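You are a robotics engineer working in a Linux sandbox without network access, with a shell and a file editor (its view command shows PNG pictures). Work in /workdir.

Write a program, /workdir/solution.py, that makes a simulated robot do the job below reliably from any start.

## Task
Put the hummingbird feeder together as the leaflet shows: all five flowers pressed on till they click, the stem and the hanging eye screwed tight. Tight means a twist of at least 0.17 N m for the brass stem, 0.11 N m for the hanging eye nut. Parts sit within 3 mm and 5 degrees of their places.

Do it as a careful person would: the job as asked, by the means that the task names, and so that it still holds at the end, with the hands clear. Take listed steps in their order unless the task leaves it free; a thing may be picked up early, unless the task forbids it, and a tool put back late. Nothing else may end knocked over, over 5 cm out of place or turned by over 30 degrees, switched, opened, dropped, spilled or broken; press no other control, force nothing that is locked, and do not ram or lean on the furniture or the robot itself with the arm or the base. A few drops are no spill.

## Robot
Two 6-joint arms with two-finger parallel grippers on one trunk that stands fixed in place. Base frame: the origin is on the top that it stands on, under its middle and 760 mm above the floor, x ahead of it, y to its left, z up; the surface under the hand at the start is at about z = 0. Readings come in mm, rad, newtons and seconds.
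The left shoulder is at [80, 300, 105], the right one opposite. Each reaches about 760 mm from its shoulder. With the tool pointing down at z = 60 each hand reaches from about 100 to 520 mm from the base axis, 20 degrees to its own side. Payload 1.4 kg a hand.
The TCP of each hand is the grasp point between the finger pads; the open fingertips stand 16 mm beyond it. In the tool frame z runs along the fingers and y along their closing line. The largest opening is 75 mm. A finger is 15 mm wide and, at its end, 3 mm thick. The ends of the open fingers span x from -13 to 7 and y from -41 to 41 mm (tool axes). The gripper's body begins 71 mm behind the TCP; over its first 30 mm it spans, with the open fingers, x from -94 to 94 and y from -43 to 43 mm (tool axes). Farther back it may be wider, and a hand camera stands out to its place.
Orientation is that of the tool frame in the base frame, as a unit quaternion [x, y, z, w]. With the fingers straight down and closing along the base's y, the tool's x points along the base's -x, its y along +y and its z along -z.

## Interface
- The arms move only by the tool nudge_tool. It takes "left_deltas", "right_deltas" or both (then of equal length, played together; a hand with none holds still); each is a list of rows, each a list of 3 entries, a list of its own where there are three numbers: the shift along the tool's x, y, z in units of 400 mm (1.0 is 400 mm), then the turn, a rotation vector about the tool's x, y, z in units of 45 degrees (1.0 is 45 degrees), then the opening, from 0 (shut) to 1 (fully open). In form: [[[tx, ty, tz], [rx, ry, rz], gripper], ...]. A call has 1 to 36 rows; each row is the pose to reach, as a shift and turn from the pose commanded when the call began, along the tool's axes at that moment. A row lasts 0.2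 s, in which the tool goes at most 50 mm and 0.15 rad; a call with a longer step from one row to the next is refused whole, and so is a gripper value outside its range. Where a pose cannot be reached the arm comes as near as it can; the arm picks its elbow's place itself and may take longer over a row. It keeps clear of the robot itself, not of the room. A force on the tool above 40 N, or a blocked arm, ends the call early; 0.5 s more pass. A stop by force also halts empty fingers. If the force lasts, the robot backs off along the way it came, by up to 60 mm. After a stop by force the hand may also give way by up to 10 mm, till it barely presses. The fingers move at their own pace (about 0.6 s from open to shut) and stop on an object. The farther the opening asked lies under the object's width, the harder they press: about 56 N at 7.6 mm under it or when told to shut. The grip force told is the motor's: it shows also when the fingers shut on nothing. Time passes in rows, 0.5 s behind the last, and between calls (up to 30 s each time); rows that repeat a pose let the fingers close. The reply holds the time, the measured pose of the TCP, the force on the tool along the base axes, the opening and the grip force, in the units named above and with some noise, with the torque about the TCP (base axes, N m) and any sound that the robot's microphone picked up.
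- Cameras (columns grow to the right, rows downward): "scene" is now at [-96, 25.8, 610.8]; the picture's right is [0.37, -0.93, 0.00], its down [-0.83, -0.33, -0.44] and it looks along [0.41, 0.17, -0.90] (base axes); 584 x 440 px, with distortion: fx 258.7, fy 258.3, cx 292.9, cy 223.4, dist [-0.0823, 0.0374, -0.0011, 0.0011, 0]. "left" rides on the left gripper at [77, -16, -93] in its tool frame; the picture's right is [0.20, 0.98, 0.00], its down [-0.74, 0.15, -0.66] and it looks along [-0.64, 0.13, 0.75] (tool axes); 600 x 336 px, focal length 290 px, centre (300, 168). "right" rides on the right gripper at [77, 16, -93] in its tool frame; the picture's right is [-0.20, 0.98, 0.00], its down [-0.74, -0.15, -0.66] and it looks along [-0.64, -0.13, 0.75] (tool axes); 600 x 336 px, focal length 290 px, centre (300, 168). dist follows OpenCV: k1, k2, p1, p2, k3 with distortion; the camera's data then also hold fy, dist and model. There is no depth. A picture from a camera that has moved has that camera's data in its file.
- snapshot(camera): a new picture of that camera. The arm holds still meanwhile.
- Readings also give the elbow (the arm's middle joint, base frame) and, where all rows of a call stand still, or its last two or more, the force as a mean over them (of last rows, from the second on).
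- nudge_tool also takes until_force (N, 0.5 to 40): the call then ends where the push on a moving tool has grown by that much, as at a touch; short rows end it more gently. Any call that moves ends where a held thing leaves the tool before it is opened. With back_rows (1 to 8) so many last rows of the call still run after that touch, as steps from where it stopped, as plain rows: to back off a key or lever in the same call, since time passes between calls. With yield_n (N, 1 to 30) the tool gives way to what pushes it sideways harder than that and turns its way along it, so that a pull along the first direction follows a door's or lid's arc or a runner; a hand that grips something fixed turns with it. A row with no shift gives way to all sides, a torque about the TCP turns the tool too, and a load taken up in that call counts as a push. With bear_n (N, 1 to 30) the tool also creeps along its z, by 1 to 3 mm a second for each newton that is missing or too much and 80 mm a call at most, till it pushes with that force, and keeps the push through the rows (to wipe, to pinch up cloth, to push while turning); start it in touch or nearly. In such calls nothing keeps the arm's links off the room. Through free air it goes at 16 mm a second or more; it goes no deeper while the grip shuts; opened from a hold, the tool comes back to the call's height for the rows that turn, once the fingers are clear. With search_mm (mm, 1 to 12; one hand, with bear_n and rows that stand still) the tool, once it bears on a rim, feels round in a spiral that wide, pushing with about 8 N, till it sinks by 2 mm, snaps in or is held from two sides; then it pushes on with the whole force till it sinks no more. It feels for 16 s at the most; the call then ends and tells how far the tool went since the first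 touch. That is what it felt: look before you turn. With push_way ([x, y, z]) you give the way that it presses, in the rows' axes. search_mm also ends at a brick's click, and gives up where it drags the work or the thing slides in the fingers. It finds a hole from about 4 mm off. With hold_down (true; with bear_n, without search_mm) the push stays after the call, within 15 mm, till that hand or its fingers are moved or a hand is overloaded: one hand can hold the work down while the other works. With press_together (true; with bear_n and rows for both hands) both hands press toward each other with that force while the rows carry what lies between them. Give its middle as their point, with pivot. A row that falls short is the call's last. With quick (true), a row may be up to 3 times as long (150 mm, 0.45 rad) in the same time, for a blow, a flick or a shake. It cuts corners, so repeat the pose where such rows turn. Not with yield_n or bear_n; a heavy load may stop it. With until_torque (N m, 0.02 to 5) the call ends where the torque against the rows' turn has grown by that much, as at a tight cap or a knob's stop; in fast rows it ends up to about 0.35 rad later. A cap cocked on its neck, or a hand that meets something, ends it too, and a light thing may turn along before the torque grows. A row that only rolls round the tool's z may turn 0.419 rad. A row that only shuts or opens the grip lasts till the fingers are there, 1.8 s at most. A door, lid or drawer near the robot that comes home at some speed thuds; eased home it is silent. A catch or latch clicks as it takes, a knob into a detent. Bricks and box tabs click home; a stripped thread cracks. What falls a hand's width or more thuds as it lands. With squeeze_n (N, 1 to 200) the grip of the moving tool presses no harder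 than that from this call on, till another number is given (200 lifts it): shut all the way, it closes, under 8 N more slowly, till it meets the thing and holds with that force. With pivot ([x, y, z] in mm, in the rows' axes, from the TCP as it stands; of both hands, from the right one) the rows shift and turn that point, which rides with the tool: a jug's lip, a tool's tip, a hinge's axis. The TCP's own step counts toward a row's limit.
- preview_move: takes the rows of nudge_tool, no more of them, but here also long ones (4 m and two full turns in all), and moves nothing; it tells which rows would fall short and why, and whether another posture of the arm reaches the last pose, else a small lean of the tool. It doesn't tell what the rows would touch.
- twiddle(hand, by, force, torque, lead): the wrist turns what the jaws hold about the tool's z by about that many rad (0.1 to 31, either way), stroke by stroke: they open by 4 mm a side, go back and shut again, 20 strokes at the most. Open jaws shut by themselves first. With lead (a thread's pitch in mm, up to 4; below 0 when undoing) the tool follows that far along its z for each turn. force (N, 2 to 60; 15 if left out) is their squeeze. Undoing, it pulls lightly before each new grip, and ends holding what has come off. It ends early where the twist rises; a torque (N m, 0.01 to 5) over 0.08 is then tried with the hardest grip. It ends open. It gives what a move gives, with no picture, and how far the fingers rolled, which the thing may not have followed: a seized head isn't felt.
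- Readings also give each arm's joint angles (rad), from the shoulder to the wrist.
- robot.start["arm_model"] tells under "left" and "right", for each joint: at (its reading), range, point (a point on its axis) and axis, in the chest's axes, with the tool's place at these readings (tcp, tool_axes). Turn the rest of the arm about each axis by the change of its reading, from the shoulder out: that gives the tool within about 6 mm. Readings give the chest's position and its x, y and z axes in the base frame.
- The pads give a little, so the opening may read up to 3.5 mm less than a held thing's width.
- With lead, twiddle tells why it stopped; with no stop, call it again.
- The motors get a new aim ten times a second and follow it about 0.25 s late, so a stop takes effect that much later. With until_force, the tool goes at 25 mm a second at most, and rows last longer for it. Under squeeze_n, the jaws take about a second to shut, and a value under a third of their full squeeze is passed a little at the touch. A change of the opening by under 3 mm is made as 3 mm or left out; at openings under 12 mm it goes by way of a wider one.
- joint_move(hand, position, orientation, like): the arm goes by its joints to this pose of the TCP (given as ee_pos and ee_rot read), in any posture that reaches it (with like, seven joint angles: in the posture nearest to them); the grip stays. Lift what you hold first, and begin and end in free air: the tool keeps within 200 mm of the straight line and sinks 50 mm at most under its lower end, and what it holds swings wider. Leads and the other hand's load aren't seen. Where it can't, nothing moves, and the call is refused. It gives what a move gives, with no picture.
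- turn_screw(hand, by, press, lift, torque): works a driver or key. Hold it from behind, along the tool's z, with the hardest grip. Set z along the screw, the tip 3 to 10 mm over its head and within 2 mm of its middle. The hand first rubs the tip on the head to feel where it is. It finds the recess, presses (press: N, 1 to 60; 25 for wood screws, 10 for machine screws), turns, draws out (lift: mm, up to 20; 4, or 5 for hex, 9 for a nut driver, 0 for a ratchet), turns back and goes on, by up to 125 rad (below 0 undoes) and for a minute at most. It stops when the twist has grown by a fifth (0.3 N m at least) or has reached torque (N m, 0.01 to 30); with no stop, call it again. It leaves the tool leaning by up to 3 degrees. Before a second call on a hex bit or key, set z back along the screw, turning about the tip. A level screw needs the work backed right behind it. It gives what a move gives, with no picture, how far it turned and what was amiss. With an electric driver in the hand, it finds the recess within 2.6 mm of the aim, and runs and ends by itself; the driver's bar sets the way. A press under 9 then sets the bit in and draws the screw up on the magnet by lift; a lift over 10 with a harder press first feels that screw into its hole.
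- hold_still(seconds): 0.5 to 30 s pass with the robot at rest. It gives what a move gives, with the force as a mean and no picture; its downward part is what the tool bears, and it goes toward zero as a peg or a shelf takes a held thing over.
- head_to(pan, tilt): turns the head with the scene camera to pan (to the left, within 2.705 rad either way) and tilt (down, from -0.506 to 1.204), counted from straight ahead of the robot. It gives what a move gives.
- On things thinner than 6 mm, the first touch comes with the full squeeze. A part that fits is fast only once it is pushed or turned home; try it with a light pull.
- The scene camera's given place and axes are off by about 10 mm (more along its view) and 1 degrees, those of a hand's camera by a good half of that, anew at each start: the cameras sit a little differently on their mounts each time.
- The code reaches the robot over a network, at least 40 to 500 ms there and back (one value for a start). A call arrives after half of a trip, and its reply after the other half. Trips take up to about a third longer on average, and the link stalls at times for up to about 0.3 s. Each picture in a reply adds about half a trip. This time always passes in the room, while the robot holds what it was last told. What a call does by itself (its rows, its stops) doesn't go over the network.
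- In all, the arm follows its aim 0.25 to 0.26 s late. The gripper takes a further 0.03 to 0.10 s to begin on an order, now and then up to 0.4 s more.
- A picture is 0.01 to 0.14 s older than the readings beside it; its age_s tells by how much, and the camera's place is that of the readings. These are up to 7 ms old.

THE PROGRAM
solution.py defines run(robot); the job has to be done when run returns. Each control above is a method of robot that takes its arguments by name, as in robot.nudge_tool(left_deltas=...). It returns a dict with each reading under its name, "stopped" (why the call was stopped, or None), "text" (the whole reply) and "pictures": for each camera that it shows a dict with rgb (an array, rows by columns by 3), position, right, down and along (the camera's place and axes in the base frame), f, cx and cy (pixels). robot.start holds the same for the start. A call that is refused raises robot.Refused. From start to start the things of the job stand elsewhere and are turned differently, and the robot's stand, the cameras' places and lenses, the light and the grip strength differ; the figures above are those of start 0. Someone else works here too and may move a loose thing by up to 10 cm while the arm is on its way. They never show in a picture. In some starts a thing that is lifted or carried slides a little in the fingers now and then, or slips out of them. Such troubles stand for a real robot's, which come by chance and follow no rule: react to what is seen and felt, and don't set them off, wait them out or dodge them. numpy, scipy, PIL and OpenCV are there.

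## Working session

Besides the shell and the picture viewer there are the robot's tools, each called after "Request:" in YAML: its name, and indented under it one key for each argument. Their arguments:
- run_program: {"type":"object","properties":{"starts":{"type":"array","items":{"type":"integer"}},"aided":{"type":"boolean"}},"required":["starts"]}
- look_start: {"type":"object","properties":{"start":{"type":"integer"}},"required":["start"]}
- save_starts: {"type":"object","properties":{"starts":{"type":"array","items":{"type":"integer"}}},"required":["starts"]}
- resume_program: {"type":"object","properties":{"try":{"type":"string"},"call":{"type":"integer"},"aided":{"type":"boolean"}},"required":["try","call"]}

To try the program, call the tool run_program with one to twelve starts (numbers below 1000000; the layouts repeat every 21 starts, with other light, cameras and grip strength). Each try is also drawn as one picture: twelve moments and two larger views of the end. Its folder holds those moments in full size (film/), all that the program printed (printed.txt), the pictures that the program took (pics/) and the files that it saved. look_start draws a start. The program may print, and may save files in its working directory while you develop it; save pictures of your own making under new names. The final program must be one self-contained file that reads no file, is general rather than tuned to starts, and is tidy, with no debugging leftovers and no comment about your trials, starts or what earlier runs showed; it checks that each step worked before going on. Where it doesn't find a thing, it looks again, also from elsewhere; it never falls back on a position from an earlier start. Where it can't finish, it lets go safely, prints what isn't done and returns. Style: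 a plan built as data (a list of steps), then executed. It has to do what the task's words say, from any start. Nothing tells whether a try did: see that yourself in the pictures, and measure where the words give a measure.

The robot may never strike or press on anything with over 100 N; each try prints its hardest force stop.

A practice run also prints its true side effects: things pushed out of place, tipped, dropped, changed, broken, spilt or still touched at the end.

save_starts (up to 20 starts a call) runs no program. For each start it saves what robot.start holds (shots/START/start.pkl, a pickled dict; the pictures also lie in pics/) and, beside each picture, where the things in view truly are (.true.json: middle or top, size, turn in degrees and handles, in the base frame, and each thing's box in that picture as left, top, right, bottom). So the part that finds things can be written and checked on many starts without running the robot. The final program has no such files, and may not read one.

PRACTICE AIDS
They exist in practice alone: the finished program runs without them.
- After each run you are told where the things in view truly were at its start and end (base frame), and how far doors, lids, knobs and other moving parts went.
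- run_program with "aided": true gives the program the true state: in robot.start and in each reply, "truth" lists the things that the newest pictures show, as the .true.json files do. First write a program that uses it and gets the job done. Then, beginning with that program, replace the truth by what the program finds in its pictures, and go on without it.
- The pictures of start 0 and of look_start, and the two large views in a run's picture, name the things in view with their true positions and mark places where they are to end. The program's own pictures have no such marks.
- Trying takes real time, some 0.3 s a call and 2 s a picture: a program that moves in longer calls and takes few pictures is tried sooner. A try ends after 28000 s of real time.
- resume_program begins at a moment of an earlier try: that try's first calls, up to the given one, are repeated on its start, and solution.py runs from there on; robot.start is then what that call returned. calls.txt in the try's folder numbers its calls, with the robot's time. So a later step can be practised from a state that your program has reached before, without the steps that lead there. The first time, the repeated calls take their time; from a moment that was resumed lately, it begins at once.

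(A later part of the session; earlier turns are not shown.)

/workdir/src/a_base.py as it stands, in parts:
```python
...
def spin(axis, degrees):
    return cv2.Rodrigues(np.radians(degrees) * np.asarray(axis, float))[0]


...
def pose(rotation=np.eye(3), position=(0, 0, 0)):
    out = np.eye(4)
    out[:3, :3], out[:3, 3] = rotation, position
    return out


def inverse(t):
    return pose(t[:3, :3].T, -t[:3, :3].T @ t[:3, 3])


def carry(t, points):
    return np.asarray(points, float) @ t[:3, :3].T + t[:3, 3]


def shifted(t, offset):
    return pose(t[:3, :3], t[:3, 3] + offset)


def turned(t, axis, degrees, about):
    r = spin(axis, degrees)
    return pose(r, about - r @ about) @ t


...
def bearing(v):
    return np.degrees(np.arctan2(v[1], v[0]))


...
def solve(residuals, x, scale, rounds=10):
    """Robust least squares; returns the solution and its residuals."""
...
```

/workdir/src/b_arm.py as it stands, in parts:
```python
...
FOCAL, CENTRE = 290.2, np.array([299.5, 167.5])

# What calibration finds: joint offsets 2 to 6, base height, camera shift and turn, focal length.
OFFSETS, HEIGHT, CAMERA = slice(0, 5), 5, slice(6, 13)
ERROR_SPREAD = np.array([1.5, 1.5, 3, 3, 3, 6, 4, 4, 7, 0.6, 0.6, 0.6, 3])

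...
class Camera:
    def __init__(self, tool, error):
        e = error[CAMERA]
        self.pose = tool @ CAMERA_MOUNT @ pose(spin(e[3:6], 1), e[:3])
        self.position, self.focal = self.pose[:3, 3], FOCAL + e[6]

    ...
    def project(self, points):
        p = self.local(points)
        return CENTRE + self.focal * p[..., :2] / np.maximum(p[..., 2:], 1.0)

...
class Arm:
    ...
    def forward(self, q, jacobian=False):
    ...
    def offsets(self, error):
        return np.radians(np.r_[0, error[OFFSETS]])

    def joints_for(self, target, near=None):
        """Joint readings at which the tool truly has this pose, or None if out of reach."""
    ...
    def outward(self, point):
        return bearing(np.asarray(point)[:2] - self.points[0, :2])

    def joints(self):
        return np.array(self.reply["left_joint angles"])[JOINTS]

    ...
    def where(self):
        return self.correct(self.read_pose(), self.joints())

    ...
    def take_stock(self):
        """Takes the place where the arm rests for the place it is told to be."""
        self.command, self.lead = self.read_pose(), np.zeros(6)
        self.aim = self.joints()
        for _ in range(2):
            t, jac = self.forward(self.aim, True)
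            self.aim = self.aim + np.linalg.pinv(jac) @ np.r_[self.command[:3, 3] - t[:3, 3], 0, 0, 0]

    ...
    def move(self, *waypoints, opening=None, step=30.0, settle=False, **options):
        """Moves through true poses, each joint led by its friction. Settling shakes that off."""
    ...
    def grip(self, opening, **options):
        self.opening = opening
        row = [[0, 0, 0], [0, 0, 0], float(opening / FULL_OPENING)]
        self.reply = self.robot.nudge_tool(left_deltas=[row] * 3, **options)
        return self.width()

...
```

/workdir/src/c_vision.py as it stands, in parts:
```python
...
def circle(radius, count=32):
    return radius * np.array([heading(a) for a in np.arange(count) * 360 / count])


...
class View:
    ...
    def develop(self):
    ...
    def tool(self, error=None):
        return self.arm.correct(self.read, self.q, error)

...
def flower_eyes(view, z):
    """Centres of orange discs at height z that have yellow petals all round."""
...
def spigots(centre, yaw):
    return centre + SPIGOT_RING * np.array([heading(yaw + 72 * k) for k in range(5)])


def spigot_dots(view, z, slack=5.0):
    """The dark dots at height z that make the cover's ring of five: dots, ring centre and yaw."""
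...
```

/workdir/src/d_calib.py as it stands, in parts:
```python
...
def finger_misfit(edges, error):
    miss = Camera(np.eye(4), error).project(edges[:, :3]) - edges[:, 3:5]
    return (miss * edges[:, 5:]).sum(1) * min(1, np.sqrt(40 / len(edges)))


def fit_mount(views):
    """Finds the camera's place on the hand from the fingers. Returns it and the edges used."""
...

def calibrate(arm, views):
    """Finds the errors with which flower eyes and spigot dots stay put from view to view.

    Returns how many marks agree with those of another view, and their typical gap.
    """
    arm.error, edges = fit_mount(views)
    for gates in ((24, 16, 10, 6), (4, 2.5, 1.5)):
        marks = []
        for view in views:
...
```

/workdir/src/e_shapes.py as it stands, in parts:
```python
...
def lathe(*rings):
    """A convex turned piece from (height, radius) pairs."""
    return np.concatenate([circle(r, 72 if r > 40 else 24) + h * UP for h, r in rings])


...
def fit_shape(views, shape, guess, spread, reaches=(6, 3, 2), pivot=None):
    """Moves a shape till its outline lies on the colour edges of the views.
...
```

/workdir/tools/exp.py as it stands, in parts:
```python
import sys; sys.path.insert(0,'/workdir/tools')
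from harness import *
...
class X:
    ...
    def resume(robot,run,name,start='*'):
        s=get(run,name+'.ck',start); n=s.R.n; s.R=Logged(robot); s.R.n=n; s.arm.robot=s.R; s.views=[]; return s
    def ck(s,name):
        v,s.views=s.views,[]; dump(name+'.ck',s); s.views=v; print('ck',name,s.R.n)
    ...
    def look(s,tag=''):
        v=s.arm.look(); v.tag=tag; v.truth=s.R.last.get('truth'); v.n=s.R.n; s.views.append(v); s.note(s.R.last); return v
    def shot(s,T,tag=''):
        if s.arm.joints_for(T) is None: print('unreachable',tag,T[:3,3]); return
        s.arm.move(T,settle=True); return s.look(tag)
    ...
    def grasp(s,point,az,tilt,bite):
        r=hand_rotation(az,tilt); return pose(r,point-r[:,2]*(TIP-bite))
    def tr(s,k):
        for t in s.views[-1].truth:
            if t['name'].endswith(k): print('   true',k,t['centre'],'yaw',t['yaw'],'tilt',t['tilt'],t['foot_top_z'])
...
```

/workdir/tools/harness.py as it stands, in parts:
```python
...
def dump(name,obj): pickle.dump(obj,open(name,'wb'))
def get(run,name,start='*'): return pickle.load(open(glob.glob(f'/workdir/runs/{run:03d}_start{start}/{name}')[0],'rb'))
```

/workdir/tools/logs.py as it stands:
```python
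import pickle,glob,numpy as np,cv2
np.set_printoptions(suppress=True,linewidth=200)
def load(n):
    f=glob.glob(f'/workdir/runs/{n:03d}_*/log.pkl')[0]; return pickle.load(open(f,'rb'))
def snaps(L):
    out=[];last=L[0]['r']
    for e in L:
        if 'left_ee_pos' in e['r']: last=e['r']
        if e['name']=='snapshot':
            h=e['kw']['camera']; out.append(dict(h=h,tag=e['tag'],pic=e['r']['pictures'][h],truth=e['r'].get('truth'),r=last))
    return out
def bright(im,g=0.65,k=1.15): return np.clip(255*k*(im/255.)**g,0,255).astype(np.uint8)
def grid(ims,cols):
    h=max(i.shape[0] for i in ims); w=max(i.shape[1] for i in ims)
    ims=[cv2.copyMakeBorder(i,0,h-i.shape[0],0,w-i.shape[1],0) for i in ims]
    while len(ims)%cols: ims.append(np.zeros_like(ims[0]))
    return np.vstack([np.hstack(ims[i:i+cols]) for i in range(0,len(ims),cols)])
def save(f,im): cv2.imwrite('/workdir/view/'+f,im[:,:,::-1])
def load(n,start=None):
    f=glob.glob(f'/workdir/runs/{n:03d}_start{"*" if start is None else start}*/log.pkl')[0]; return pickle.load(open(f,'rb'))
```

```bash
cd /workdir; cat > /tmp/v.py <<'E'
import sys; sys.path.insert(0,'/workdir/tools')
from exp import *
import matplotlib; matplotlib.use('Agg'); import matplotlib.pyplot as plt
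fig,ax=plt.subplots(4,6,figsize=(19,10))
def lever(arm,q):
    t,P,A=np.eye(4),[],[]
    for point,axis,angle in zip(arm.points,arm.axes,np.degrees(q-arm.rest)):
        P.append(carry(t,point)); A.append(t[:3,:3]@axis); r=spin(axis,angle); t=t@pose(r,point-r@point)
    t=t@arm.home; com=[None,(P[1]+P[2])/2,(P[2]+P[3])/2,P[4],P[5],carry(t,[0,0,-95])]; mass=[0,1.2,1.0,.4,.4,.7]
    return np.array([sum(mass[j]*9.8e-3*-np.cross(A[i],com[j]-P[i])[2] for j in range(max(i,1),6)) for i in range(6)])
for row,st in enumerate((7,12)):
    arm,obs,W=pickle.load(open(f'/tmp/obs{st}.pkl','rb')); O=[o for o in obs if len(o[1])>=4]
    e0,edges=fit_mount([o[0] for o in O if o[0].width>70][:12]); n=len(O)
    def cam(v,e,d):
        e=np.r_[e,0]; T=arm.forward(v.q+arm.offsets(e)+np.radians(d))@inverse(arm.forward(v.q))@v.read
        return Camera(shifted(T,e[5]*UP),e)
    def world(g): return np.r_[np.c_[W[:5,:2]+g[12:22].reshape(5,2),np.full(5,18.5)],spigots(W[5:].mean(0)+np.r_[g[22:24],0],bearing(W[5]-W[5:].mean(0))+g[24])]
    def rv(i,g,d): v,idx,uv=O[i]; return np.r_[(cam(v,g[:12],d).project(world(g)[idx])-uv).ravel()/0.06,d/0.12]
    def rg(g): return np.r_[finger_misfit(edges,np.r_[g[:12],0])/0.15,g[:12]/ERROR_SPREAD[:12]]
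    g=np.r_[arm.error[:12],np.zeros(13)]; D=np.zeros((n,6))
    for it in range(8):
        rows=[];R=[]
        for i in range(n):
            r=rv(i,g,D[i]); J=np.zeros((len(r),25+6*n))
            for k in range(25): J[:,k]=(rv(i,g+1e-4*np.eye(25)[k],D[i])-r)/1e-4
            for k in range(6): J[:,25+6*i+k]=(rv(i,g,D[i]+1e-4*np.eye(6)[k])-r)/1e-4
            rows.append(J);R.append(r)
        r=rg(g); J=np.zeros((len(r),25+6*n)); J[:,:25]=np.stack([(rg(g+1e-4*u)-r)/1e-4 for u in np.eye(25)],1); rows.append(J);R.append(r)
        J=np.concatenate(rows);R=np.concatenate(R); w=1/(1+(R/(20 if it<2 else 2.5))**2); H=J.T@(J*w[:,None])
        s=np.linalg.solve(H,J.T@(w*R)); g=g-s[:25]; D=D-s[25:].reshape(n,6)
    print(st,'gold',g[:12],'\n   sd',np.sqrt(np.diag(np.linalg.inv(H)))[:12],'\n fingers',e0[6:],'D sd',D.std(0)); dump(f'/tmp/gold{st}.pkl',(g,D))
    L=np.array([lever(arm,o[0].q) for o in O]); Q=np.array([o[0].q for o in O]); N=np.array([len(o[1]) for o in O])
    for i in range(6):
        ax[2*row,i].scatter(L[:,i] if i else range(n),D[:,i],s=(N-3)*6); ax[2*row,i].set_title(f'st{st} j{i+1} vs torque'); ax[2*row+1,i].scatter(Q[:,i],D[:,i],s=(N-3)*6); ax[2*row+1,i].set_title('vs q')
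plt.tight_layout(); plt.savefig('view/a.png',dpi=85)
E
time python /tmp/v.py
```

```text
Traceback (most recent call last):
  File "/tmp/v.py", line 3, in <module>
    import matplotlib; matplotlib.use('Agg'); import matplotlib.pyplot as plt
    ^^^^^^^^^^^^^^^^^
ModuleNotFoundError: No module named 'matplotlib'

real	0m0.330s
user	0m0.476s
sys	0m0.035s
```

```bash
cd /workdir; cat >> tools/logs.py <<'E'
def scatter(x,y,s=None,title='',ylim=None,size=(300,220)):
    im=np.full((size[1],size[0],3),255,np.uint8); x=np.array(x,float); y=np.array(y,float); lo,hi=ylim or (y.min(),y.max())
    X=30+(x-x.min())/(np.ptp(x)+1e-9)*(size[0]-40); f=lambda y:size[1]-20-(y-lo)/(hi-lo+1e-9)*(size[1]-40)
    cv2.line(im,(25,int(f(0))),(size[0],int(f(0))),(180,180,180))
    for i in range(len(x)): cv2.circle(im,(int(X[i]),int(f(y[i]))),2 if s is None else int(s[i]),(0,0,200),1)
    for t,p in ((title,(60,12)),('%.2f'%hi,(0,24)),('%.2f'%lo,(0,size[1]-20)),('%.2f'%x.min(),(20,size[1]-4)),('%.2f'%x.max(),(size[0]-40,size[1]-4))): cv2.putText(im,t,p,0,.4,(0,0,0))
    return im
E
python - <<'E'
s=open('/tmp/v.py').read()
s=s.replace("import matplotlib; matplotlib.use('Agg'); import matplotlib.pyplot as plt\nfig,ax=plt.subplots(4,6,figsize=(19,10))","from logs import scatter\nims=[]")
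a=s.index("    for i in range(6):\n        ax[")
s=s[:a]+"""    ims+=[scatter(L[:,i] if i else range(n),D[:,i],(N-2)/2,f'st{st} j{i+1} vs torque',(-.4,.4)) for i in range(6)]+[scatter(Q[:,i],D[:,i],(N-2)/2,'vs q',(-.4,.4)) for i in range(6)]
save('a.png',grid(ims,6))
"""
open('/tmp/v.py','w').write(s)
E
time python /tmp/v.py
```

```text
7 gold [-0.01 -0.21 -0.35  0.94 -2.75  0.12  1.15 -0.79  3.32  0.55 -0.31 -0.02] 
   sd [0.03 0.11 0.1  0.03 0.06 0.45 0.12 0.04 0.05 0.02 0.05 0.03] 
 fingers [ 2.04 -1.33  4.3   0.27 -0.69  0.07 -2.52] D sd [0.15 0.05 0.05 0.08 0.19 0.09]
12 gold [ 0.26 -1.18 -1.38  3.14 -6.07 -0.2  -0.4   2.16 -5.91 -0.68 -0.54  0.01] 
   sd [0.06 0.29 0.26 0.04 0.09 1.15 0.16 0.06 0.06 0.03 0.06 0.04] 
 fingers [ 0.7   2.11 -5.77 -0.71 -0.97  0.13 -0.62] D sd [0.15 0.06 0.05 0.08 0.09 0.1 ]
real	0m11.088s
user	0m12.276s
sys	0m0.342s
```

View /workdir/view/a.png

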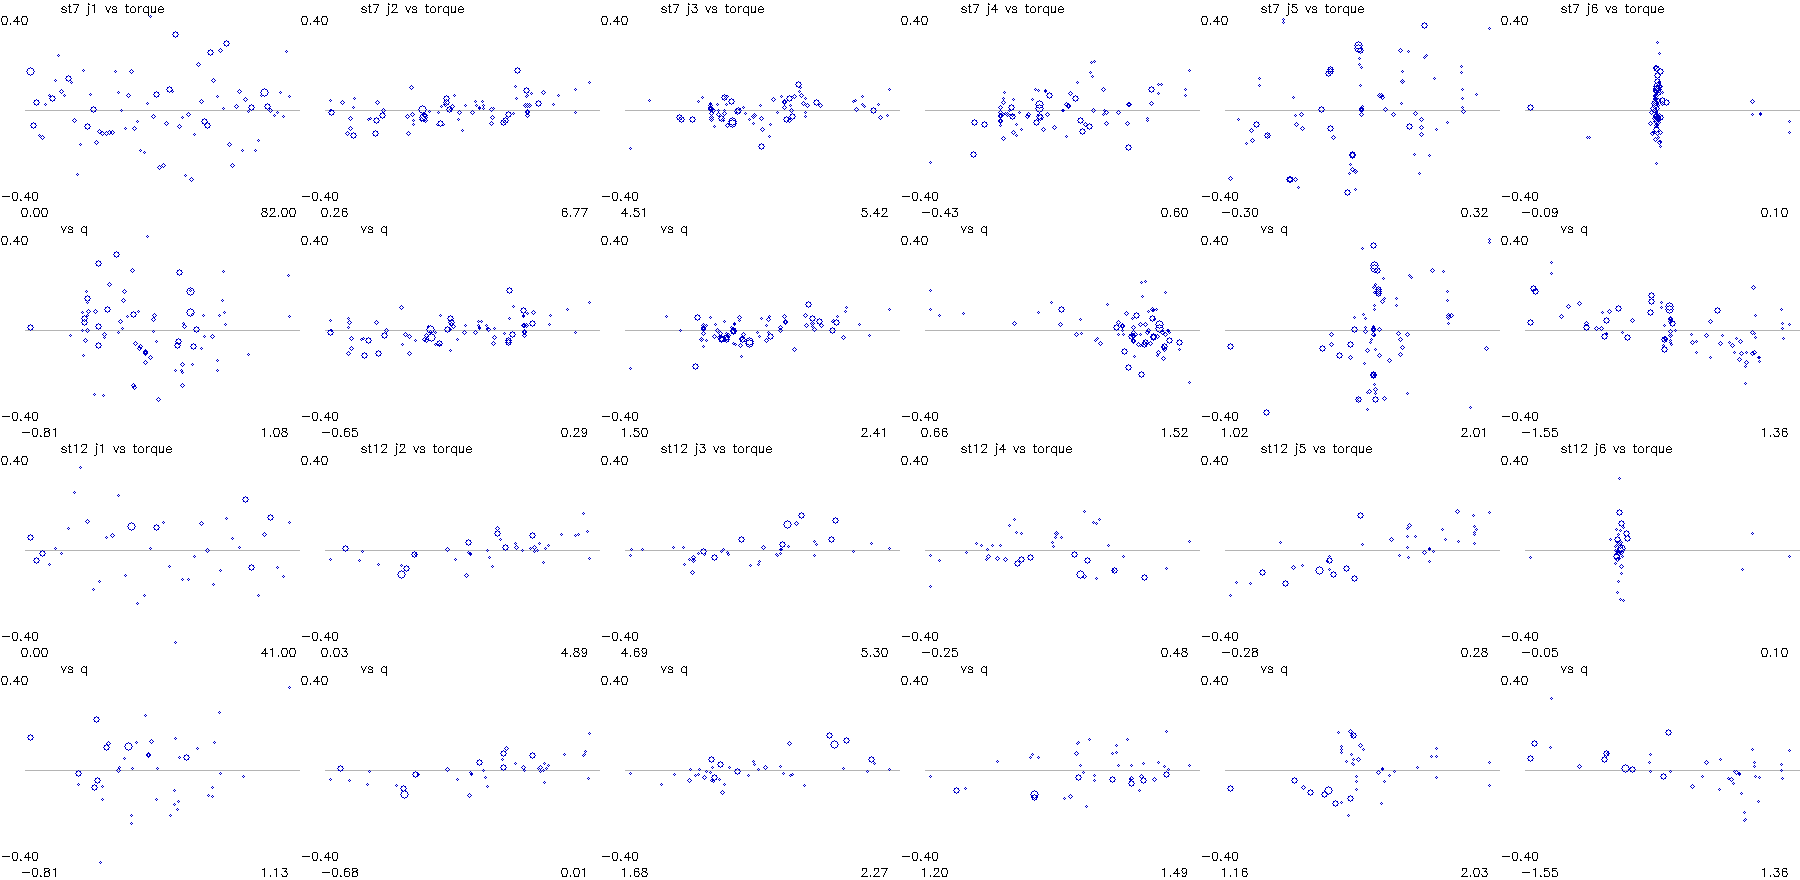

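```bash
cd /workdir; python - <<'E'
s=open('src/b_arm.py').read()
s=s.replace('''# What calibration finds: joint offsets 2 to 6, base height, camera shift and turn, focal length.
OFFSETS, HEIGHT, CAMERA = slice(0, 5), 5, slice(6, 13)
ERROR_SPREAD = np.array([1.5, 1.5, 3, 3, 3, 6, 4, 4, 7, 0.6, 0.6, 0.6, 3])''','''# What calibration finds: offsets of joints 2 to 6, the base's height, the camera's shift and turn.
OFFSETS, HEIGHT, CAMERA = slice(0, 5), 5, slice(6, 12)
ERROR_SPREAD = np.array([1.0, 1.5, 3, 3, 3, 5, 4, 4, 7, 0.6, 0.6, 0.6])
JOINT_PLAY = np.radians([0.15, 0.05, 0.05, 0.1, 0.18, 0.1])''')
s=s.replace("self.position, self.focal = self.pose[:3, 3], FOCAL + e[6]","self.position = self.pose[:3, 3]").replace('self.focal','FOCAL')
open('src/b_arm.py','w').write(s)
s=open('src/d_calib.py').read()
a=s.index('def calibrate(')
s=s[:a]+'''def group(points, gate):
    """Labels points so that those of one height within the gate of a group's middle share a label."""
    labels, middles = np.zeros(len(points), int), []
    for i, p in enumerate(points):
        gaps = [np.linalg.norm((p - m) * [1, 1, 100]) for m in middles]
        if not gaps or min(gaps) > gate:
            labels[i] = len(middles)
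            middles.append(p)
        else:
            labels[i] = np.argmin(gaps)
            middles[labels[i]] = points[:i + 1][labels[:i + 1] == labels[i]].mean(0)
    return labels, np.array(middles)


def whitening(view, points, noise):
    """Weights for a view's pixel errors that allow for the play in the arm's joints."""
    camera, tcp = view.camera(), view.tool()[:3, 3]
    _, jac = view.arm.forward(view.q, True)
    moves = [camera.project(points + play * (j[:3] + np.cross(j[3:] / 200, points - tcp))) - camera.project(points)
             for j, play in zip(jac.T, JOINT_PLAY)]
    moves = np.reshape(moves, (6, -1))
    values, vectors = np.linalg.eigh(moves.T @ moves + noise ** 2 * np.eye(2 * len(points)))
    return vectors / np.sqrt(values) @ vectors.T


def calibrate(arm, views):
    """Finds the errors with which flower eyes and spigot dots stay put from view to view.

    Returns how many sightings agree with that, and the doubt left in the hand's height.
    """
    arm.error, edges = fit_mount(views)
    count, agreeing, doubt = len(arm.error), 0, np.inf
    for gate, noise in ((22, 1.5), (8, 0.3), (4, 0.1)):
        seen = []
        for view in views:
            view.develop()
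            points = np.r_[flower_eyes(view, TRAY_FLOOR + EYE_Z), spigot_dots(view, SPIGOT_Z, min(gate, 7))[0]]
            if len(points):
                seen.append((view, points, view.camera().project(points), whitening(view, points, noise)))
        if len(seen) < 3:
            break
        labels, marks = group(np.concatenate([s[1] for s in seen]), gate)
        labels = np.split(labels, np.cumsum([len(s[1]) for s in seen])[:-1])
        pairs = {(a, b) for own in labels for a in own for b in own if a < b and min(marks[[a, b], 2]) > SPIGOT_Z - 1}
        a, b = np.array(sorted(pairs), int).reshape(-1, 2).T
        chords = 2 * SPIGOT_RING * np.sin(np.radians(np.where(np.linalg.norm(marks[a] - marks[b], axis=1) < 78, 36, 72)))

        def residuals(x):
            error, places = x[:count], np.c_[x[count:].reshape(-1, 2), marks[:, 2]]
            misses = [weights @ (view.camera(error).project(places[own]) - pixels).ravel()
                      for (view, _, pixels, weights), own in zip(seen, labels)]
            return np.r_[np.concatenate(misses), (np.linalg.norm(places[a] - places[b], axis=1) - chords) / noise,
                         finger_misfit(edges, error) / 0.25, error / ERROR_SPREAD]

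        x, r = solve(residuals, np.r_[arm.error, marks[:, :2].ravel()], 4.0, 8)
        arm.error, labels = x[:count], np.concatenate(labels)
        fits = (np.abs(r[:2 * len(labels)]).reshape(-1, 2).max(1) < 3.5) & (np.bincount(labels)[labels] > 1)
        agreeing, doubt = fits.sum(), np.median(np.abs(r[:2 * len(labels)]))
    return agreeing, doubt, len(labels)


'''
open('src/d_calib.py','w').write(s)
E
cat > /tmp/v.py <<'E'
import sys; sys.path.insert(0,'/workdir/tools')
from exp import *
for st in (7,12,10,11):
    arm,views,truth=get(12,'views.pkl',st); arm.error=arm.error[:12]; t=time.time()
    print(st,calibrate(arm,views),arm.error,time.time()-t, spigot_dots(views[2],20.5)[1])
V=get(13,'views.pkl')[:9]; arm=V[0].arm; print(calibrate(arm,V),arm.error)
E
python /tmp/v.py
```

```text
7 (np.int64(66), np.float64(0.3832880922383902), 66) [ 0.22 -0.7   0.12  1.06 -2.72 -1.57  1.62 -0.93  3.18  0.44 -0.51  0.02] 3.3029513359069824 [321.02 422.96  20.5 ]
12 (np.int64(51), np.float64(0.3493634611655081), 55) [ 0.45 -0.82 -1.85  3.32 -5.61  1.79  0.37  2.17 -6.02 -0.69 -0.84  0.1 ] 3.74737548828125 [316.54 439.84  20.5 ]
10 (np.int64(58), np.float64(0.3664450697293477), 58) [-0.11 -0.01  0.91  1.88  0.78 -0.99  4.14 -3.24  0.8   0.49 -0.51  0.01] 2.511387586593628 [331.5  416.36  20.5 ]
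11 (np.int64(32), np.float64(0.5082131673686625), 33) [ 0.04 -0.79  3.85 -0.48  0.26 -5.93  6.18  1.57  5.43  0.22  0.33 -0.1 ] 2.0346269607543945 [203.74 435.91  20.5 ]
(np.int64(53), np.float64(0.4769934013974197), 53) [ 0.23 -0.22 -0.29  1.13 -2.46  0.58  1.85 -0.95  3.16  0.42 -0.6   0.05]
```

```bash
cd /workdir; cat > solution.py <<'E'
import sys; sys.path.insert(0,'/workdir/tools')
from exp import *
def run(robot):
    x=X.resume(robot,13,'cover_on'); x.arm.error=np.array([0.23,-0.22,-0.29,1.13,-2.46,0.58,1.85,-0.95,3.16,0.42,-0.6,0.05]); x.arm.take_stock()
    try: main(x)
    finally: x.save()
def main(x):
    arm=x.arm; v=x.look('cover'); d,c,yaw=spigot_dots(v,48.5); az=arm.outward(c)
    G=x.grasp(c+35*UP,az,12,6); rng=np.random.default_rng(1); offs=rng.uniform(-2,2,(6,3))*[1,1,0]
    arm.move(G,opening=75,settle=True)
    def measure():
        v=x.look(); d,c2,yaw=spigot_dots(v,48.5); w=v.tool()[:3,3]; return w,w-(c2-c)
    up=arm.joints_for(shifted(G,10*UP))-arm.joints_for(G); print(up)
    for mode in ('lead','shake','side','side2'):
        out=[]
        for o in offs:
            g=shifted(G,o)
            if mode=='lead': arm.move(g)
            elif mode=='shake': arm.move(g,settle=True)
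            else:
                q=arm.joints_for(g,arm.aim); s=np.sign(up); s[[0,4,5]]=(1,1,1) if mode=='side' else (1,-1,1)
                arm.aim=q; arm.lead=-s
                arm.play([q+s*b-s*FRICTION_LAG for b in (0.035,0.035,0.035,0.022,0.012,0.005,0,0)])
            w,t=measure(); row=[w-g[:3,3],t-g[:3,3]]
            if mode!='lead':
                arm.move(shifted(g,-5*UP),step=1.5); w2,t2=measure(); row+=[w2-w+5*UP,t2-t+5*UP]
            out.append(row)
        out=np.array(out); r=spin(UP,-az); out=out@r.T
        print(mode,'(radial,tangential,z) read, true, descent read, descent true'); print(' mean',out.mean(0).ravel()); print(' sd  ',out.std(0).ravel())
E
```

```text
(no output)
```

Request:
resume_program:
  try: "013_start7"
  call: 54
  aided: true

```text
start 7: the program ran to its end; ended at 215 s after 86 calls; force stops 0; side effects: none; picture: runs/015_start7/film.png
truly, at the start (base frame, mm): feeder basin middle [344.0, -86.0, 35.0], turned -89.0 degrees; feeder cover middle [321.0, 417.0, 15.0], turned -97.0 degrees; ant moat cup middle [400.0, 237.0, 18.0], turned -90.0 degrees; yellow flower port middle [268.0, 262.0, 13.0], turned 0.0 degrees; yellow flower port middle [268.0, 201.0, 13.0], turned 0.0 degrees; yellow flower port middle [268.0, 140.0, 13.0], turned 0.0 degrees; yellow flower port middle [328.0, 262.0, 13.0], turned 0.0 degrees; yellow flower port middle [328.0, 201.0, 13.0], turned 0.0 degrees; brass stem middle [400.0, 142.0, 53.0], turned 0.0 degrees; hanging eye nut middle [330.0, 140.0, 24.0], turned 0.0 degrees; cup of rice middle [340.0, -330.0, 26.0], turned 0.0 degrees; tray of feeder parts middle [340.0, 202.0, 8.0], turned -90.0 degrees; cream jug middle [500.0, -420.0, 73.0], turned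 -160.0 degrees; hummingbird feeder leaflet middle [589.0, 190.0, 133.0], turned -97.0 degrees; walnut middle [298.0, -459.0, 23.0], turned -150.0 degrees; walnut middle [334.0, -480.0, 23.0], turned 90.0 degrees
truly, at the end (base frame, mm): feeder basin middle [193.0, -16.0, 35.0], turned -108.0 degrees; feeder cover middle [193.0, -17.0, 43.0], turned 173.0 degrees; yellow flower port middle [268.0, 262.0, 13.0], turned 0.0 degrees; yellow flower port middle [268.0, 201.0, 13.0], turned 0.0 degrees; yellow flower port middle [268.0, 140.0, 13.0], turned 0.0 degrees; yellow flower port middle [328.0, 262.0, 13.0], turned 0.0 degrees; yellow flower port middle [328.0, 201.0, 13.0], turned 0.0 degrees; hanging eye nut middle [330.0, 140.0, 24.0], turned 0.0 degrees; cup of rice middle [340.0, -330.0, 26.0], turned 0.0 degrees; cream jug middle [500.0, -420.0, 73.0], turned -160.0 degrees; walnut middle [298.0, -459.0, 23.0], turned -150.0 degrees; walnut middle [334.0, -480.0, 23.0], turned 90.0 degrees; nut bowl middle [310.0, -480.0, 21.0], turned 0.0 degrees; walnut middle [298.0, -501.0, 23.0], turned -30.0 degrees; juice glass middle [592.0, -120.0, 54.0], turned -90.0 degrees; tray of feeder parts middle [340.0, 202.0, 8.0], turned -90.0 degrees
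[-0.   -0.   -0.04  0.04  0.   -0.  ]
lead (radial,tangential,z) read, true, descent read, descent true
 mean [-0.98  0.96 -0.32 -1.67  0.2  -0.32]
 sd   [0.98 0.41 0.53 1.11 0.67 0.53]
shake (radial,tangential,z) read, true, descent read, descent true
 mean [-1.34 -0.13 -0.69 -2.27 -0.67 -0.69  0.16 -0.08  1.18 -0.09  0.81  1.18]
 sd   [0.7  0.66 0.66 1.01 0.62 0.66 1.15 1.24 1.33 1.62 0.61 1.33]
side (radial,tangential,z) read, true, descent read, descent true
 mean [-0.38  0.58  0.79 -0.6  -0.7   0.79  0.11  0.59 -0.1  -0.63  1.33 -0.1 ]
 sd   [0.27 0.5  0.8  0.33 0.47 0.8  0.49 0.52 1.31 0.9  0.96 1.31]
side2 (radial,tangential,z) read, true, descent read, descent true
 mean [-0.18  0.31  0.47 -0.33 -1.6   0.47  0.24  0.7   0.01 -0.02  0.86  0.01]
 sd   [0.29 0.33 0.66 0.16 0.27 0.66 0.32 0.19 0.53 0.41 0.12 0.53]
```

```bash
cd /workdir; cat > /tmp/v.py <<'E'
import sys; sys.path.insert(0,'/workdir/tools')
from exp import *
x=get(13,'cover_on.ck'); arm=x.arm; arm.error=np.zeros(12); arm.take_stock(); L=get(15,'log.pkl'); C=arm.command
for e in L:
    if e['name']!='nudge_tool': continue
    row=e['kw']['left_deltas'][-1]; C=C@pose(spin(np.array(row[1]),45),np.array(row[0])*400); q=np.array(e['r']['left_joint angles'])[JOINTS]
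    u=arm.joints_for(C,q); print(e['n'],len(e['kw']['left_deltas']),'t %.1f'%e['r']['time'],'cmd',((u-[1.16,-.02,1.78,1.15,1.555,0.04])*1000).round(1),'read-cmd',((q-u)*1000).round(1),e['r']['left_ft_force'])
E
python /tmp/v.py
```

```text
56 17 t 125.0 cmd [   7.   260.4 -107.8 -125.5   -3.9    3.1] read-cmd [ 1.  -3.4 -2.2 -1.5 -3.1  0.9] [0.4, 0.6, -0.7]
57 2 t 126.0 cmd [  -1.3  250.4  -89.6 -125.6    4.9   -7.6] read-cmd [ 3.3  6.6 -9.4 -1.4 -7.9  5.6] [1.4, -3.3, 1.6]
59 2 t 127.1 cmd [  -3.   277.9 -122.1 -116.2    2.4   -9.3] read-cmd [  4.  -16.9  12.1  -8.8  -5.4   6.3] [-3.5, 3.2, -0.9]
61 2 t 128.2 cmd [   1.9  259.8 -101.5 -120.1    3.6   -2.4] read-cmd [ 2.1 -0.8 -8.5 -3.9 -6.6  0.4] [0.9, -2.0, 0.4]
63 2 t 129.3 cmd [  14.7  250.2  -89.4 -132.1    6.    13.2] read-cmd [ -5.7   8.8 -16.6   8.1  -9.  -11.2] [1.1, -3.1, 1.1]
65 2 t 130.5 cmd [   1.3  261.9 -105.6 -129.7    1.2   -5.1] read-cmd [ 0.7 -2.9 -2.4  2.7 -4.2  3.1] [0.8, -0.3, 0.0]
67 2 t 131.6 cmd [  11.1  277.4 -121.4 -116.3    3.5    8.5] read-cmd [ -3.1 -11.4   4.4  -3.7  -6.5  -8.5] [-0.1, 5.1, -2.1]
69 17 t 135.7 cmd [   3.7  258.4  -98.6 -125.5   -1.2   -0.2] read-cmd [-1.7  0.6 -4.4  1.5 -3.8 -1.8] [1.1, -2.7, 0.2]
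71 4 t 137.2 cmd [  10.3  247.1  -69.4 -153.9    1.9    9.1] read-cmd [ -4.3   8.9 -10.6   7.9  -6.9  -9.1] [2.5, -4.5, 1.1]
73 17 t 141.4 cmd [   3.6  264.5 -110.  -125.    -1.1   -0. ] read-cmd [ 0.4 -1.5  0.   1.  -1.9  0. ] [0.7, -0.9, 0.1]
75 5 t 143.1 cmd [  -3.3  276.5  -87.3 -151.2   -8.9   -9.3] read-cmd [  0.3 -10.5 -15.7  13.2  -1.1  -0.7] [-0.8, 0.9, 0.5]
77 17 t 147.2 cmd [   2.5  264.3 -110.9 -125.9   -2.8   -1. ] read-cmd [-1.5 -1.3 -2.1  0.9 -2.2  1. ] [-0.4, -0.3, -0.5]
79 5 t 148.9 cmd [  10.4  274.1  -82.2 -151.8    0.7   -0.5] read-cmd [ -4.4 -11.1  -8.8   5.8  -5.7   0.5] [0.8, -1.2, 2.6]
81 17 t 153.1 cmd [  12.4  254.4  -96.4 -128.3   -0.9    5.8] read-cmd [ 0.6 -0.4  0.4 -0.7 -2.1 -0.8] [-0.4, -0.4, -0.8]
83 5 t 154.8 cmd [   4.5  264.5  -72.4 -153.9   -2.2   14.5] read-cmd [  6.5 -10.5 -16.6  12.9  -0.8  -9.5] [-0.8, -2.0, 2.5]
85 17 t 158.9 cmd [   6.2  255.6 -100.2 -127.6   -1.7    3.7] read-cmd [ 1.8 -1.6 -0.8 -3.4 -1.3  1.3] [-0.8, -0.2, -0.5]
87 5 t 160.6 cmd [   0.   266.7  -73.1 -150.2   -7.9   -5.9] read-cmd [  4.  -10.7 -11.9   7.2  -1.1   7.9] [0.4, -1.1, 1.5]
89 17 t 164.8 cmd [   6.7  266.5 -111.8 -121.8   -2.3    3.2] read-cmd [ 1.3 -2.5 -1.2  1.8 -4.7 -1.2] [2.1, -4.2, 1.7]
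91 5 t 166.5 cmd [  11.2  278.3  -85.9 -152.8    7.2   13.4] read-cmd [ -0.2 -12.3 -12.1   7.8  -7.2  -2.4] [-0.3, 2.9, 0.1]
93 8 t 168.8 cmd [  -1.8  265.   -89.3 -136.2   -5.6   -5.7] read-cmd [  5.8 -11.   -8.7   5.2   5.6   9.7] [-1.8, 1.5, 1.0]
95 5 t 170.5 cmd [  -1.9  267.3  -72.1 -155.6   -5.7   -5.7] read-cmd [  2.9 -11.3 -14.9   9.6   2.7   3.7] [-0.4, -0.5, 1.4]
97 8 t 172.8 cmd [  -3.6  276.6 -103.8 -133.3   -6.    -7.3] read-cmd [  9.6 -15.6  -9.2   4.3   8.   11.3] [-0.2, -0.6, 1.9]
99 5 t 174.6 cmd [  -3.6  278.7  -86.6 -152.7   -6.    -7.4] read-cmd [  4.6 -17.7  -9.4   6.7   8.    7.4] [-1.4, -0.6, 2.0]
101 8 t 176.9 cmd [  -2.7  274.5 -101.1 -133.8   -5.8   -6.5] read-cmd [  6.7 -15.5  -9.9   6.8   5.8   6.5] [-0.8, -1.3, 1.2]
103 5 t 178.7 cmd [  -2.8  276.7  -83.9 -153.2   -5.8   -6.6] read-cmd [  4.8  -8.7 -10.1   5.2   3.8   4.6] [-2.9, 3.1, 0.2]
105 8 t 181.0 cmd [   4.1  264.9  -89.1 -136.3   -4.4    0.2] read-cmd [  8.9 -12.9 -13.9   9.3   8.4  11.8] [-0.9, -1.7, 2.2]
107 5 t 182.7 cmd [   4.1  267.1  -71.9 -155.7   -4.4    0.1] read-cmd [  8.9 -13.1 -12.1   7.7   8.4  11.9] [-0.7, 0.2, 1.5]
109 8 t 185.1 cmd [   0.8  266.2  -90.7 -135.9   -5.1   -3.1] read-cmd [  5.2 -14.2 -13.3   8.9   7.1   7.1] [-0.9, -0.6, 2.5]
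111 5 t 186.8 cmd [   0.7  268.4  -73.5 -155.3   -5.1   -3.1] read-cmd [  5.3 -14.4 -13.5   9.3   7.1   5.1] [-0.1, -0.9, 3.2]
113 8 t 189.1 cmd [   2.4  276.1 -103.2 -133.4   -4.8   -1.5] read-cmd [  8.6 -17.1  -9.8   8.4   9.8  12.5] [-1.1, -0.3, 2.6]
115 5 t 190.8 cmd [   2.4  278.3  -86.  -152.8   -4.8   -1.6] read-cmd [  5.6 -15.3 -12.    6.8   9.8   8.6] [-1.5, 0.1, 1.2]
117 8 t 193.1 cmd [  -1.8  265.1  -89.3 -136.2    6.4   -5.7] read-cmd [  5.8 -13.1  -8.7   4.2  -9.4   9.7] [-1.1, -0.8, 1.2]
119 5 t 194.9 cmd [  -1.9  267.3  -72.1 -155.6    6.3   -5.7] read-cmd [  3.9 -15.3  -5.9   2.6  -9.3   5.7] [-0.2, -2.2, 1.3]
121 8 t 197.2 cmd [  -3.6  276.6 -103.8 -133.3    6.    -7.3] read-cmd [  5.6 -10.6 -13.2   8.3  -8.    5.3] [-0.9, 1.0, 1.1]
123 5 t 198.9 cmd [  -3.6  278.7  -86.6 -152.6    6.    -7.4] read-cmd [  4.6 -12.7 -12.4   7.6  -8.    4.4] [-0.6, -0.3, 1.9]
125 8 t 201.2 cmd [  -2.7  274.5 -101.2 -133.8    6.2   -6.5] read-cmd [  6.7 -11.5 -13.8   8.8  -9.2  10.5] [-1.0, -1.0, 2.0]
127 5 t 203.0 cmd [  -2.8  276.7  -83.9 -153.2    6.2   -6.6] read-cmd [  4.8 -12.7 -14.1   7.2  -9.2   8.6] [-1.0, -0.8, 1.9]
129 8 t 205.3 cmd [   4.1  264.9  -89.1 -136.3    7.6    0.2] read-cmd [  4.9  -8.9 -13.9   5.3  -9.6   6.8] [-1.1, 0.5, 0.7]
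131 5 t 207.0 cmd [   4.1  267.2  -71.9 -155.6    7.6    0.1] read-cmd [  1.9  -6.2 -20.1  10.6  -9.6   4.9] [0.3, -1.6, 2.2]
133 8 t 209.3 cmd [   0.8  266.2  -90.8 -135.9    6.9   -3.1] read-cmd [  7.2 -10.2 -19.2  13.9  -9.9  10.1] [-0.3, -0.3, 1.8]
135 5 t 211.1 cmd [   0.7  268.4  -73.6 -155.3    6.9   -3.1] read-cmd [  3.3  -9.4 -17.4  12.3  -9.9   8.1] [-0.5, -1.2, 1.5]
137 8 t 213.4 cmd [   2.4  276.1 -103.2 -133.4    7.2   -1.5] read-cmd [  5.6 -13.1 -13.8   9.4  -9.2   6.5] [-0.5, -1.7, 2.7]
139 5 t 215.1 cmd [   2.4  278.3  -86.  -152.8    7.2   -1.6] read-cmd [  3.6 -12.3 -13.    7.8  -9.2   5.6] [-0.3, -0.1, 1.9]
```

```bash
cd /workdir; cat > /tmp/v.py <<'E'
import sys; sys.path.insert(0,'/workdir/tools')
from exp import *
x=get(13,'cover_on.ck'); arm=x.arm; arm.error=np.zeros(12); arm.take_stock()
for W in ((195,-15),(170,0),(150,20)):
  az0=arm.outward(W); print(W,np.hypot(W[0]-60,W[1]-300))
  for z in (115,128,150,162,178):
    print(' z',z,end=': ')
    for tilt in (0,6,12,18,25):
        ok=[a for a in range(-130,131,5) if arm.joints_for(x.grasp(np.r_[W,z],az0+a,tilt,6)) is not None]
        print(f't{tilt}',(min(ok),max(ok)) if ok else None,'' if not ok or len(ok)==(max(ok)-min(ok))//5+1 else 'gap',end='  ')
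    print()
E
python /tmp/v.py
cat > solution.py <<'E'
import sys; sys.path.insert(0,'/workdir/tools')
from exp import *
def run(robot):
    x=X.resume(robot,14,'f3'); x.arm.error=np.array([0.23,-0.22,-0.29,1.13,-2.46,0.58,1.85,-0.95,3.16,0.42,-0.6,0.05]); x.arm.take_stock()
    try: main(x)
    finally: x.save()
STUD={'yellow':[lathe((58.5,3.7),(69,3.7))]}
SHAPES['stud']=STUD
def main(x):
    arm=x.arm; c=x.d['c']*[1,1,0]; azw=arm.outward(c); TILT=8
    v=x.shot(x.grasp(c+85*UP,azw,TILT,6),'stud'); B,sup,n=fit_shape([v],STUD,pose(np.eye(3),c),[3,3,0,0,0,0]); v.items=[('stud',B)]; print(B[:3,3],sup,n); c=B[:3,3]
    p=np.r_[400,142,4]+x.off; az=arm.outward(p); G=x.grasp(p+57.5*UP,az,TILT,6)
    arm.move(x.grasp(np.array([190,60,125.]),-55,12,6),x.grasp(np.array([300,180,125.]),az,12,6),shifted(G,[-25,10,45]),opening=55,settle=True); v=x.look('stem')
    S,sup,n=fit_shape([v],SHAPES['stem'],pose(np.eye(3),p),[4,4,0,0,0,0],(10,5,2)); v.items=[('stem',S)]; print(S[:3,3]-x.off,sup,n)
    G=x.grasp(S[:3,3]+57.5*UP,az,TILT,6); arm.move(shifted(G,15*UP),G,step=10); x.st('at',G); arm.grip(0,squeeze_n=40); x.st('shut',G); H=inverse(G)@S
    g=x.grasp(c+(69+57.5)*UP,azw,TILT,6)
    arm.move(shifted(G,60*UP),x.grasp(np.array([250,110,135.]),-45,TILT,6),shifted(g,6*UP),step=20,settle=True)
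    for it in range(3):
        v=x.look('over'); w=v.tool(); S,sup,n=fit_shape([v],SHAPES['stem'],w@H,[2,2,2,3,3,0],pivot=carry(w@H,57.5*UP)); v.items=[('stem',S),('stud',B)]; H=inverse(w)@S
        print('stem',S[:3,3]-c,S[:3,2],'%.2f'%sup,n,'collar in tool',carry(H,57.5*UP)); x.tr('stem')
        g=pose(w[:3,:3],w[:3,3]+c+69*UP-S[:3,3])
        if it<2: arm.move(shifted(g,4*UP),settle=True)
    x.d['g']=g; x.d['c']=c; x.d['H']=H; x.ck('stem_over')
    for z in (0,-3,-6,-10):
        arm.move(shifted(g,z*UP),step=1.5); x.st(f' z{z}',g)
    v=x.look('down'); x.tr('stem'); x.ck('stem_down')
    t=shifted(g,-8*UP)
    for k in range(4):
        for a in ((-40,-80) if k==0 else (0,-80)):
            arm.move(*[turned(t,UP,b,c) for b in np.linspace(a+(40 if k==0 else 80),a,5)[1:]],step=30); x.st(f' turn{k} {a}',g)
        v=x.look('turned'); x.tr('stem'); x.tr('basin')
        arm.grip(34); z=arm.where()[2,3]; t=shifted(g,(z-g[2,3])*UP)
        arm.move(*[turned(t,UP,b,c) for b in np.linspace(-80,80,9)[1:]],step=30); arm.grip(0); x.st(' regrip',g); t=shifted(t,-5*UP)
    x.ck('turned')
E
```

```text
(195, -15) 342.70978976387585
 z 115: t0 (-120, 120)   t6 (-115, 115)   t12 (-115, 115)   t18 (-110, 110)   t25 (-100, 100)   
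 z 128: t0 (-120, 120)   t6 (-115, 115)   t12 (-110, 110)   t18 (-100, 100)   t25 (-90, 90)   
 z 150: t0 (-120, 120) gap  t6 (-90, 90)   t12 (-85, 85)   t18 (-85, 85)   t25 (-85, 85)   
 z 162: t0 None   t6 (-50, 50)   t12 (-75, 75)   t18 (-75, 75)   t25 (-75, 75)   
 z 178: t0 None   t6 None   t12 (-55, 55)   t18 (-65, 65)   t25 (-70, 70)   
(170, 0) 319.53090617340916
 z 115: t0 (-120, 120)   t6 (-120, 120)   t12 (-115, 115)   t18 (-110, 110)   t25 (-100, 100)   
 z 128: t0 (-120, 120)   t6 (-120, 120)   t12 (-115, 115)   t18 (-105, 105)   t25 (-95, 95)   
 z 150: t0 (-120, 120) gap  t6 (-105, 105)   t12 (-95, 95)   t18 (-90, 90)   t25 (-85, 85)   
 z 162: t0 (-120, 120) gap  t6 (-75, 75)   t12 (-80, 80)   t18 (-80, 80)   t25 (-80, 80)   
 z 178: t0 None   t6 None   t12 (-60, 60)   t18 (-70, 70)   t25 (-70, 70)   
(150, 20) 294.10882339705483
 z 115: t0 (-120, 120)   t6 (-120, 120)   t12 (-115, 115)   t18 (-110, 110)   t25 (-105, 105)   
 z 128: t0 (-120, 120)   t6 (-120, 120)   t12 (-115, 115)   t18 (-105, 105)   t25 (-95, 95)   
 z 150: t0 (-120, 120)   t6 (-115, 115)   t12 (-95, 95)   t18 (-90, 90)   t25 (-85, 85)   
 z 162: t0 (-120, 120) gap  t6 (-85, 85)   t12 (-85, 85)   t18 (-80, 80)   t25 (-80, 80)   
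 z 178: t0 None   t6 (-35, 35)   t12 (-65, 65)   t18 (-70, 70)   t25 (-75, 75)   
```

Request:
resume_program:
  try: "014_start7"
  call: 138
  aided: true

```text
start 7: the program ran to its end; ended at 410 s after 46 calls; force stops 0; side effects: hf stem is still touched; picture: runs/016_start7/film.png
truly, at the start (base frame, mm): feeder basin middle [344.0, -86.0, 35.0], turned -89.0 degrees; feeder cover middle [321.0, 417.0, 15.0], turned -97.0 degrees; ant moat cup middle [400.0, 237.0, 18.0], turned -90.0 degrees; yellow flower port middle [268.0, 262.0, 13.0], turned 0.0 degrees; yellow flower port middle [268.0, 201.0, 13.0], turned 0.0 degrees; yellow flower port middle [268.0, 140.0, 13.0], turned 0.0 degrees; yellow flower port middle [328.0, 262.0, 13.0], turned 0.0 degrees; yellow flower port middle [328.0, 201.0, 13.0], turned 0.0 degrees; brass stem middle [400.0, 142.0, 53.0], turned 0.0 degrees; hanging eye nut middle [330.0, 140.0, 24.0], turned 0.0 degrees; cup of rice middle [340.0, -330.0, 26.0], turned 0.0 degrees; tray of feeder parts middle [340.0, 202.0, 8.0], turned -90.0 degrees; cream jug middle [500.0, -420.0, 73.0], turned -160.0 degrees; hummingbird feeder leaflet middle [589.0, 190.0, 133.0], turned -97.0 degrees; walnut middle [298.0, -459.0, 23.0], turned -150.0 degrees; walnut middle [334.0, -480.0, 23.0], turned 90.0 degrees
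truly, at the end (base frame, mm): feeder cover middle [195.0, -20.0, 43.0], turned 152.0 degrees; ant moat cup middle [400.0, 237.0, 18.0], turned -90.0 degrees; yellow flower port middle [145.0, -11.0, 49.0], turned -71.0 degrees; yellow flower port middle [171.0, -64.0, 50.0], turned -66.0 degrees; yellow flower port middle [230.0, -56.0, 49.0], turned -50.0 degrees; yellow flower port middle [240.0, 3.0, 50.0], turned -74.0 degrees; yellow flower port middle [328.0, 201.0, 13.0], turned 0.0 degrees; brass stem middle [195.0, -20.0, 113.0], turned 120.0 degrees; hanging eye nut middle [330.0, 140.0, 24.0], turned 0.0 degrees; cup of rice middle [340.0, -330.0, 26.0], turned 0.0 degrees; cream jug middle [500.0, -420.0, 73.0], turned -160.0 degrees; walnut middle [298.0, -459.0, 23.0], turned -150.0 degrees; walnut middle [334.0, -480.0, 23.0], turned 90.0 degrees; nut bowl middle [310.0, -480.0, 21.0], turned 0.0 degrees; walnut middle [298.0, -501.0, 23.0], turned -30.0 degrees; juice glass middle [592.0, -120.0, 54.0], turned -90.0 degrees
2 192 collar in tool [-4.03  0.09  8.51]
   true stem [194.0, -13.0, 122.0] yaw -43.0 tilt 3 [72.0, 172.0]
stem [-0.19  0.42 71.92] [0.04 0.01 1.  ] 0.48 190 collar in tool [-4.27  0.16  8.9 ]
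   true stem [194.0, -14.0, 121.0] yaw -43.0 tilt 3 [71.0, 171.0]
ck stem_over 151
 z0 at [195.73  -8.66 134.58] miss [-0.2  -1.07 -0.19] w 20.9 g 32.9 F [2.5, -3.8, 0.4] M [0.04, 0.05, 0.05]  
 z-3 at [195.74  -9.17 132.  ] miss [-0.19 -1.58 -2.77] w 20.9 g 31.7 F [2.4, -4.6, 1.3] M [0.09, -0.1, -0.02]  
 z-6 at [195.7   -8.77 131.89] miss [-0.23 -1.18 -2.87] w 20.9 g 31.9 F [1.8, -4.8, 3.2] M [0.15, -0.11, -0.02]  
 z-10 at [194.71  -9.26 130.87] miss [-1.22 -1.67 -3.9 ] w 20.9 g 31.6 F [1.0, -3.6, 4.8] M [0.16, -0.07, 0.04]  
   true stem [193.0, -15.0, 115.0] yaw -43.0 tilt 0 [65.0, 164.0]
ck stem_down 156
 turn0 -40 at [197.5   -8.22 130.97] miss [ 1.57 -0.64 -3.8 ] w 20.9 g 31.8 F [2.1, -4.2, 3.3] M [0.07, 0.0, 0.11]  
 turn0 -80 at [199.97  -9.78 130.53] miss [ 4.04 -2.19 -4.23] w 20.9 g 32.8 F [2.1, -2.4, 2.5] M [-0.16, -0.1, 0.09]  
   true stem [195.0, -14.0, 114.0] yaw -122.0 tilt 0 [65.0, 163.0]
 regrip at [191.55 -11.98 131.56] miss [-4.38 -4.39 -3.2 ] w 20.5 g 35.0 F [0.3, -2.0, 0.5] M [0.0, -0.01, -0.05]  
 turn1 0 at [194.61  -5.6  131.03] miss [-1.32  1.99 -3.74] w 20.5 g 35.1 F [-0.3, 3.9, -0.3] M [0.02, 0.28, 0.07]  
 turn1 -80 at [203.78  -8.66 131.21] miss [ 7.85 -1.07 -3.55] w 20.5 g 35.2 F [3.4, -7.6, 4.8] M [0.33, 0.03, 0.17]  
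   true stem [195.0, -15.0, 114.0] yaw 78.0 tilt 0 [65.0, 163.0]
 regrip at [191.84 -11.76 131.06] miss [-4.1  -4.17 -3.71] w 20.9 g 32.2 F [-0.5, -2.6, -0.5] M [0.01, -0.11, -0.03]  
 turn2 0 at [196.11  -5.51 130.45] miss [ 0.18  2.08 -4.31] w 20.9 g 32.5 F [-1.0, 6.1, 0.4] M [-0.12, 0.11, 0.11]  
 turn2 -80 at [205.08 -10.03 130.73] miss [ 9.15 -2.44 -4.03] w 20.9 g 32.3 F [4.4, -5.6, 5.0] M [0.27, 0.07, 0.08]  
   true stem [196.0, -17.0, 113.0] yaw -80.0 tilt 0 [64.0, 162.0]
 regrip at [192.21 -13.08 130.85] miss [-3.72 -5.49 -3.92] w 20.9 g 32.0 F [1.2, -2.3, 0.0] M [-0.03, 0.03, -0.05]  
 turn3 0 at [197.5   -9.31 129.95] miss [ 1.57 -1.72 -4.82] w 20.9 g 31.2 F [-0.9, 5.2, 0.6] M [-0.12, 0.1, 0.09]  
 turn3 -80 at [204.07 -15.64 130.84] miss [ 8.14 -8.05 -3.93] w 20.9 g 32.8 F [2.1, -3.6, 2.5] M [0.24, 0.06, 0.14]  
   true stem [195.0, -24.0, 113.0] yaw 121.0 tilt 1 [64.0, 163.0]
 regrip at [191.93 -17.88 129.9 ] miss [ -4.01 -10.29  -4.87] w 20.9 g 32.5 F [0.8, -5.9, 0.9] M [0.14, 0.06, -0.03]  
ck turned 184
```

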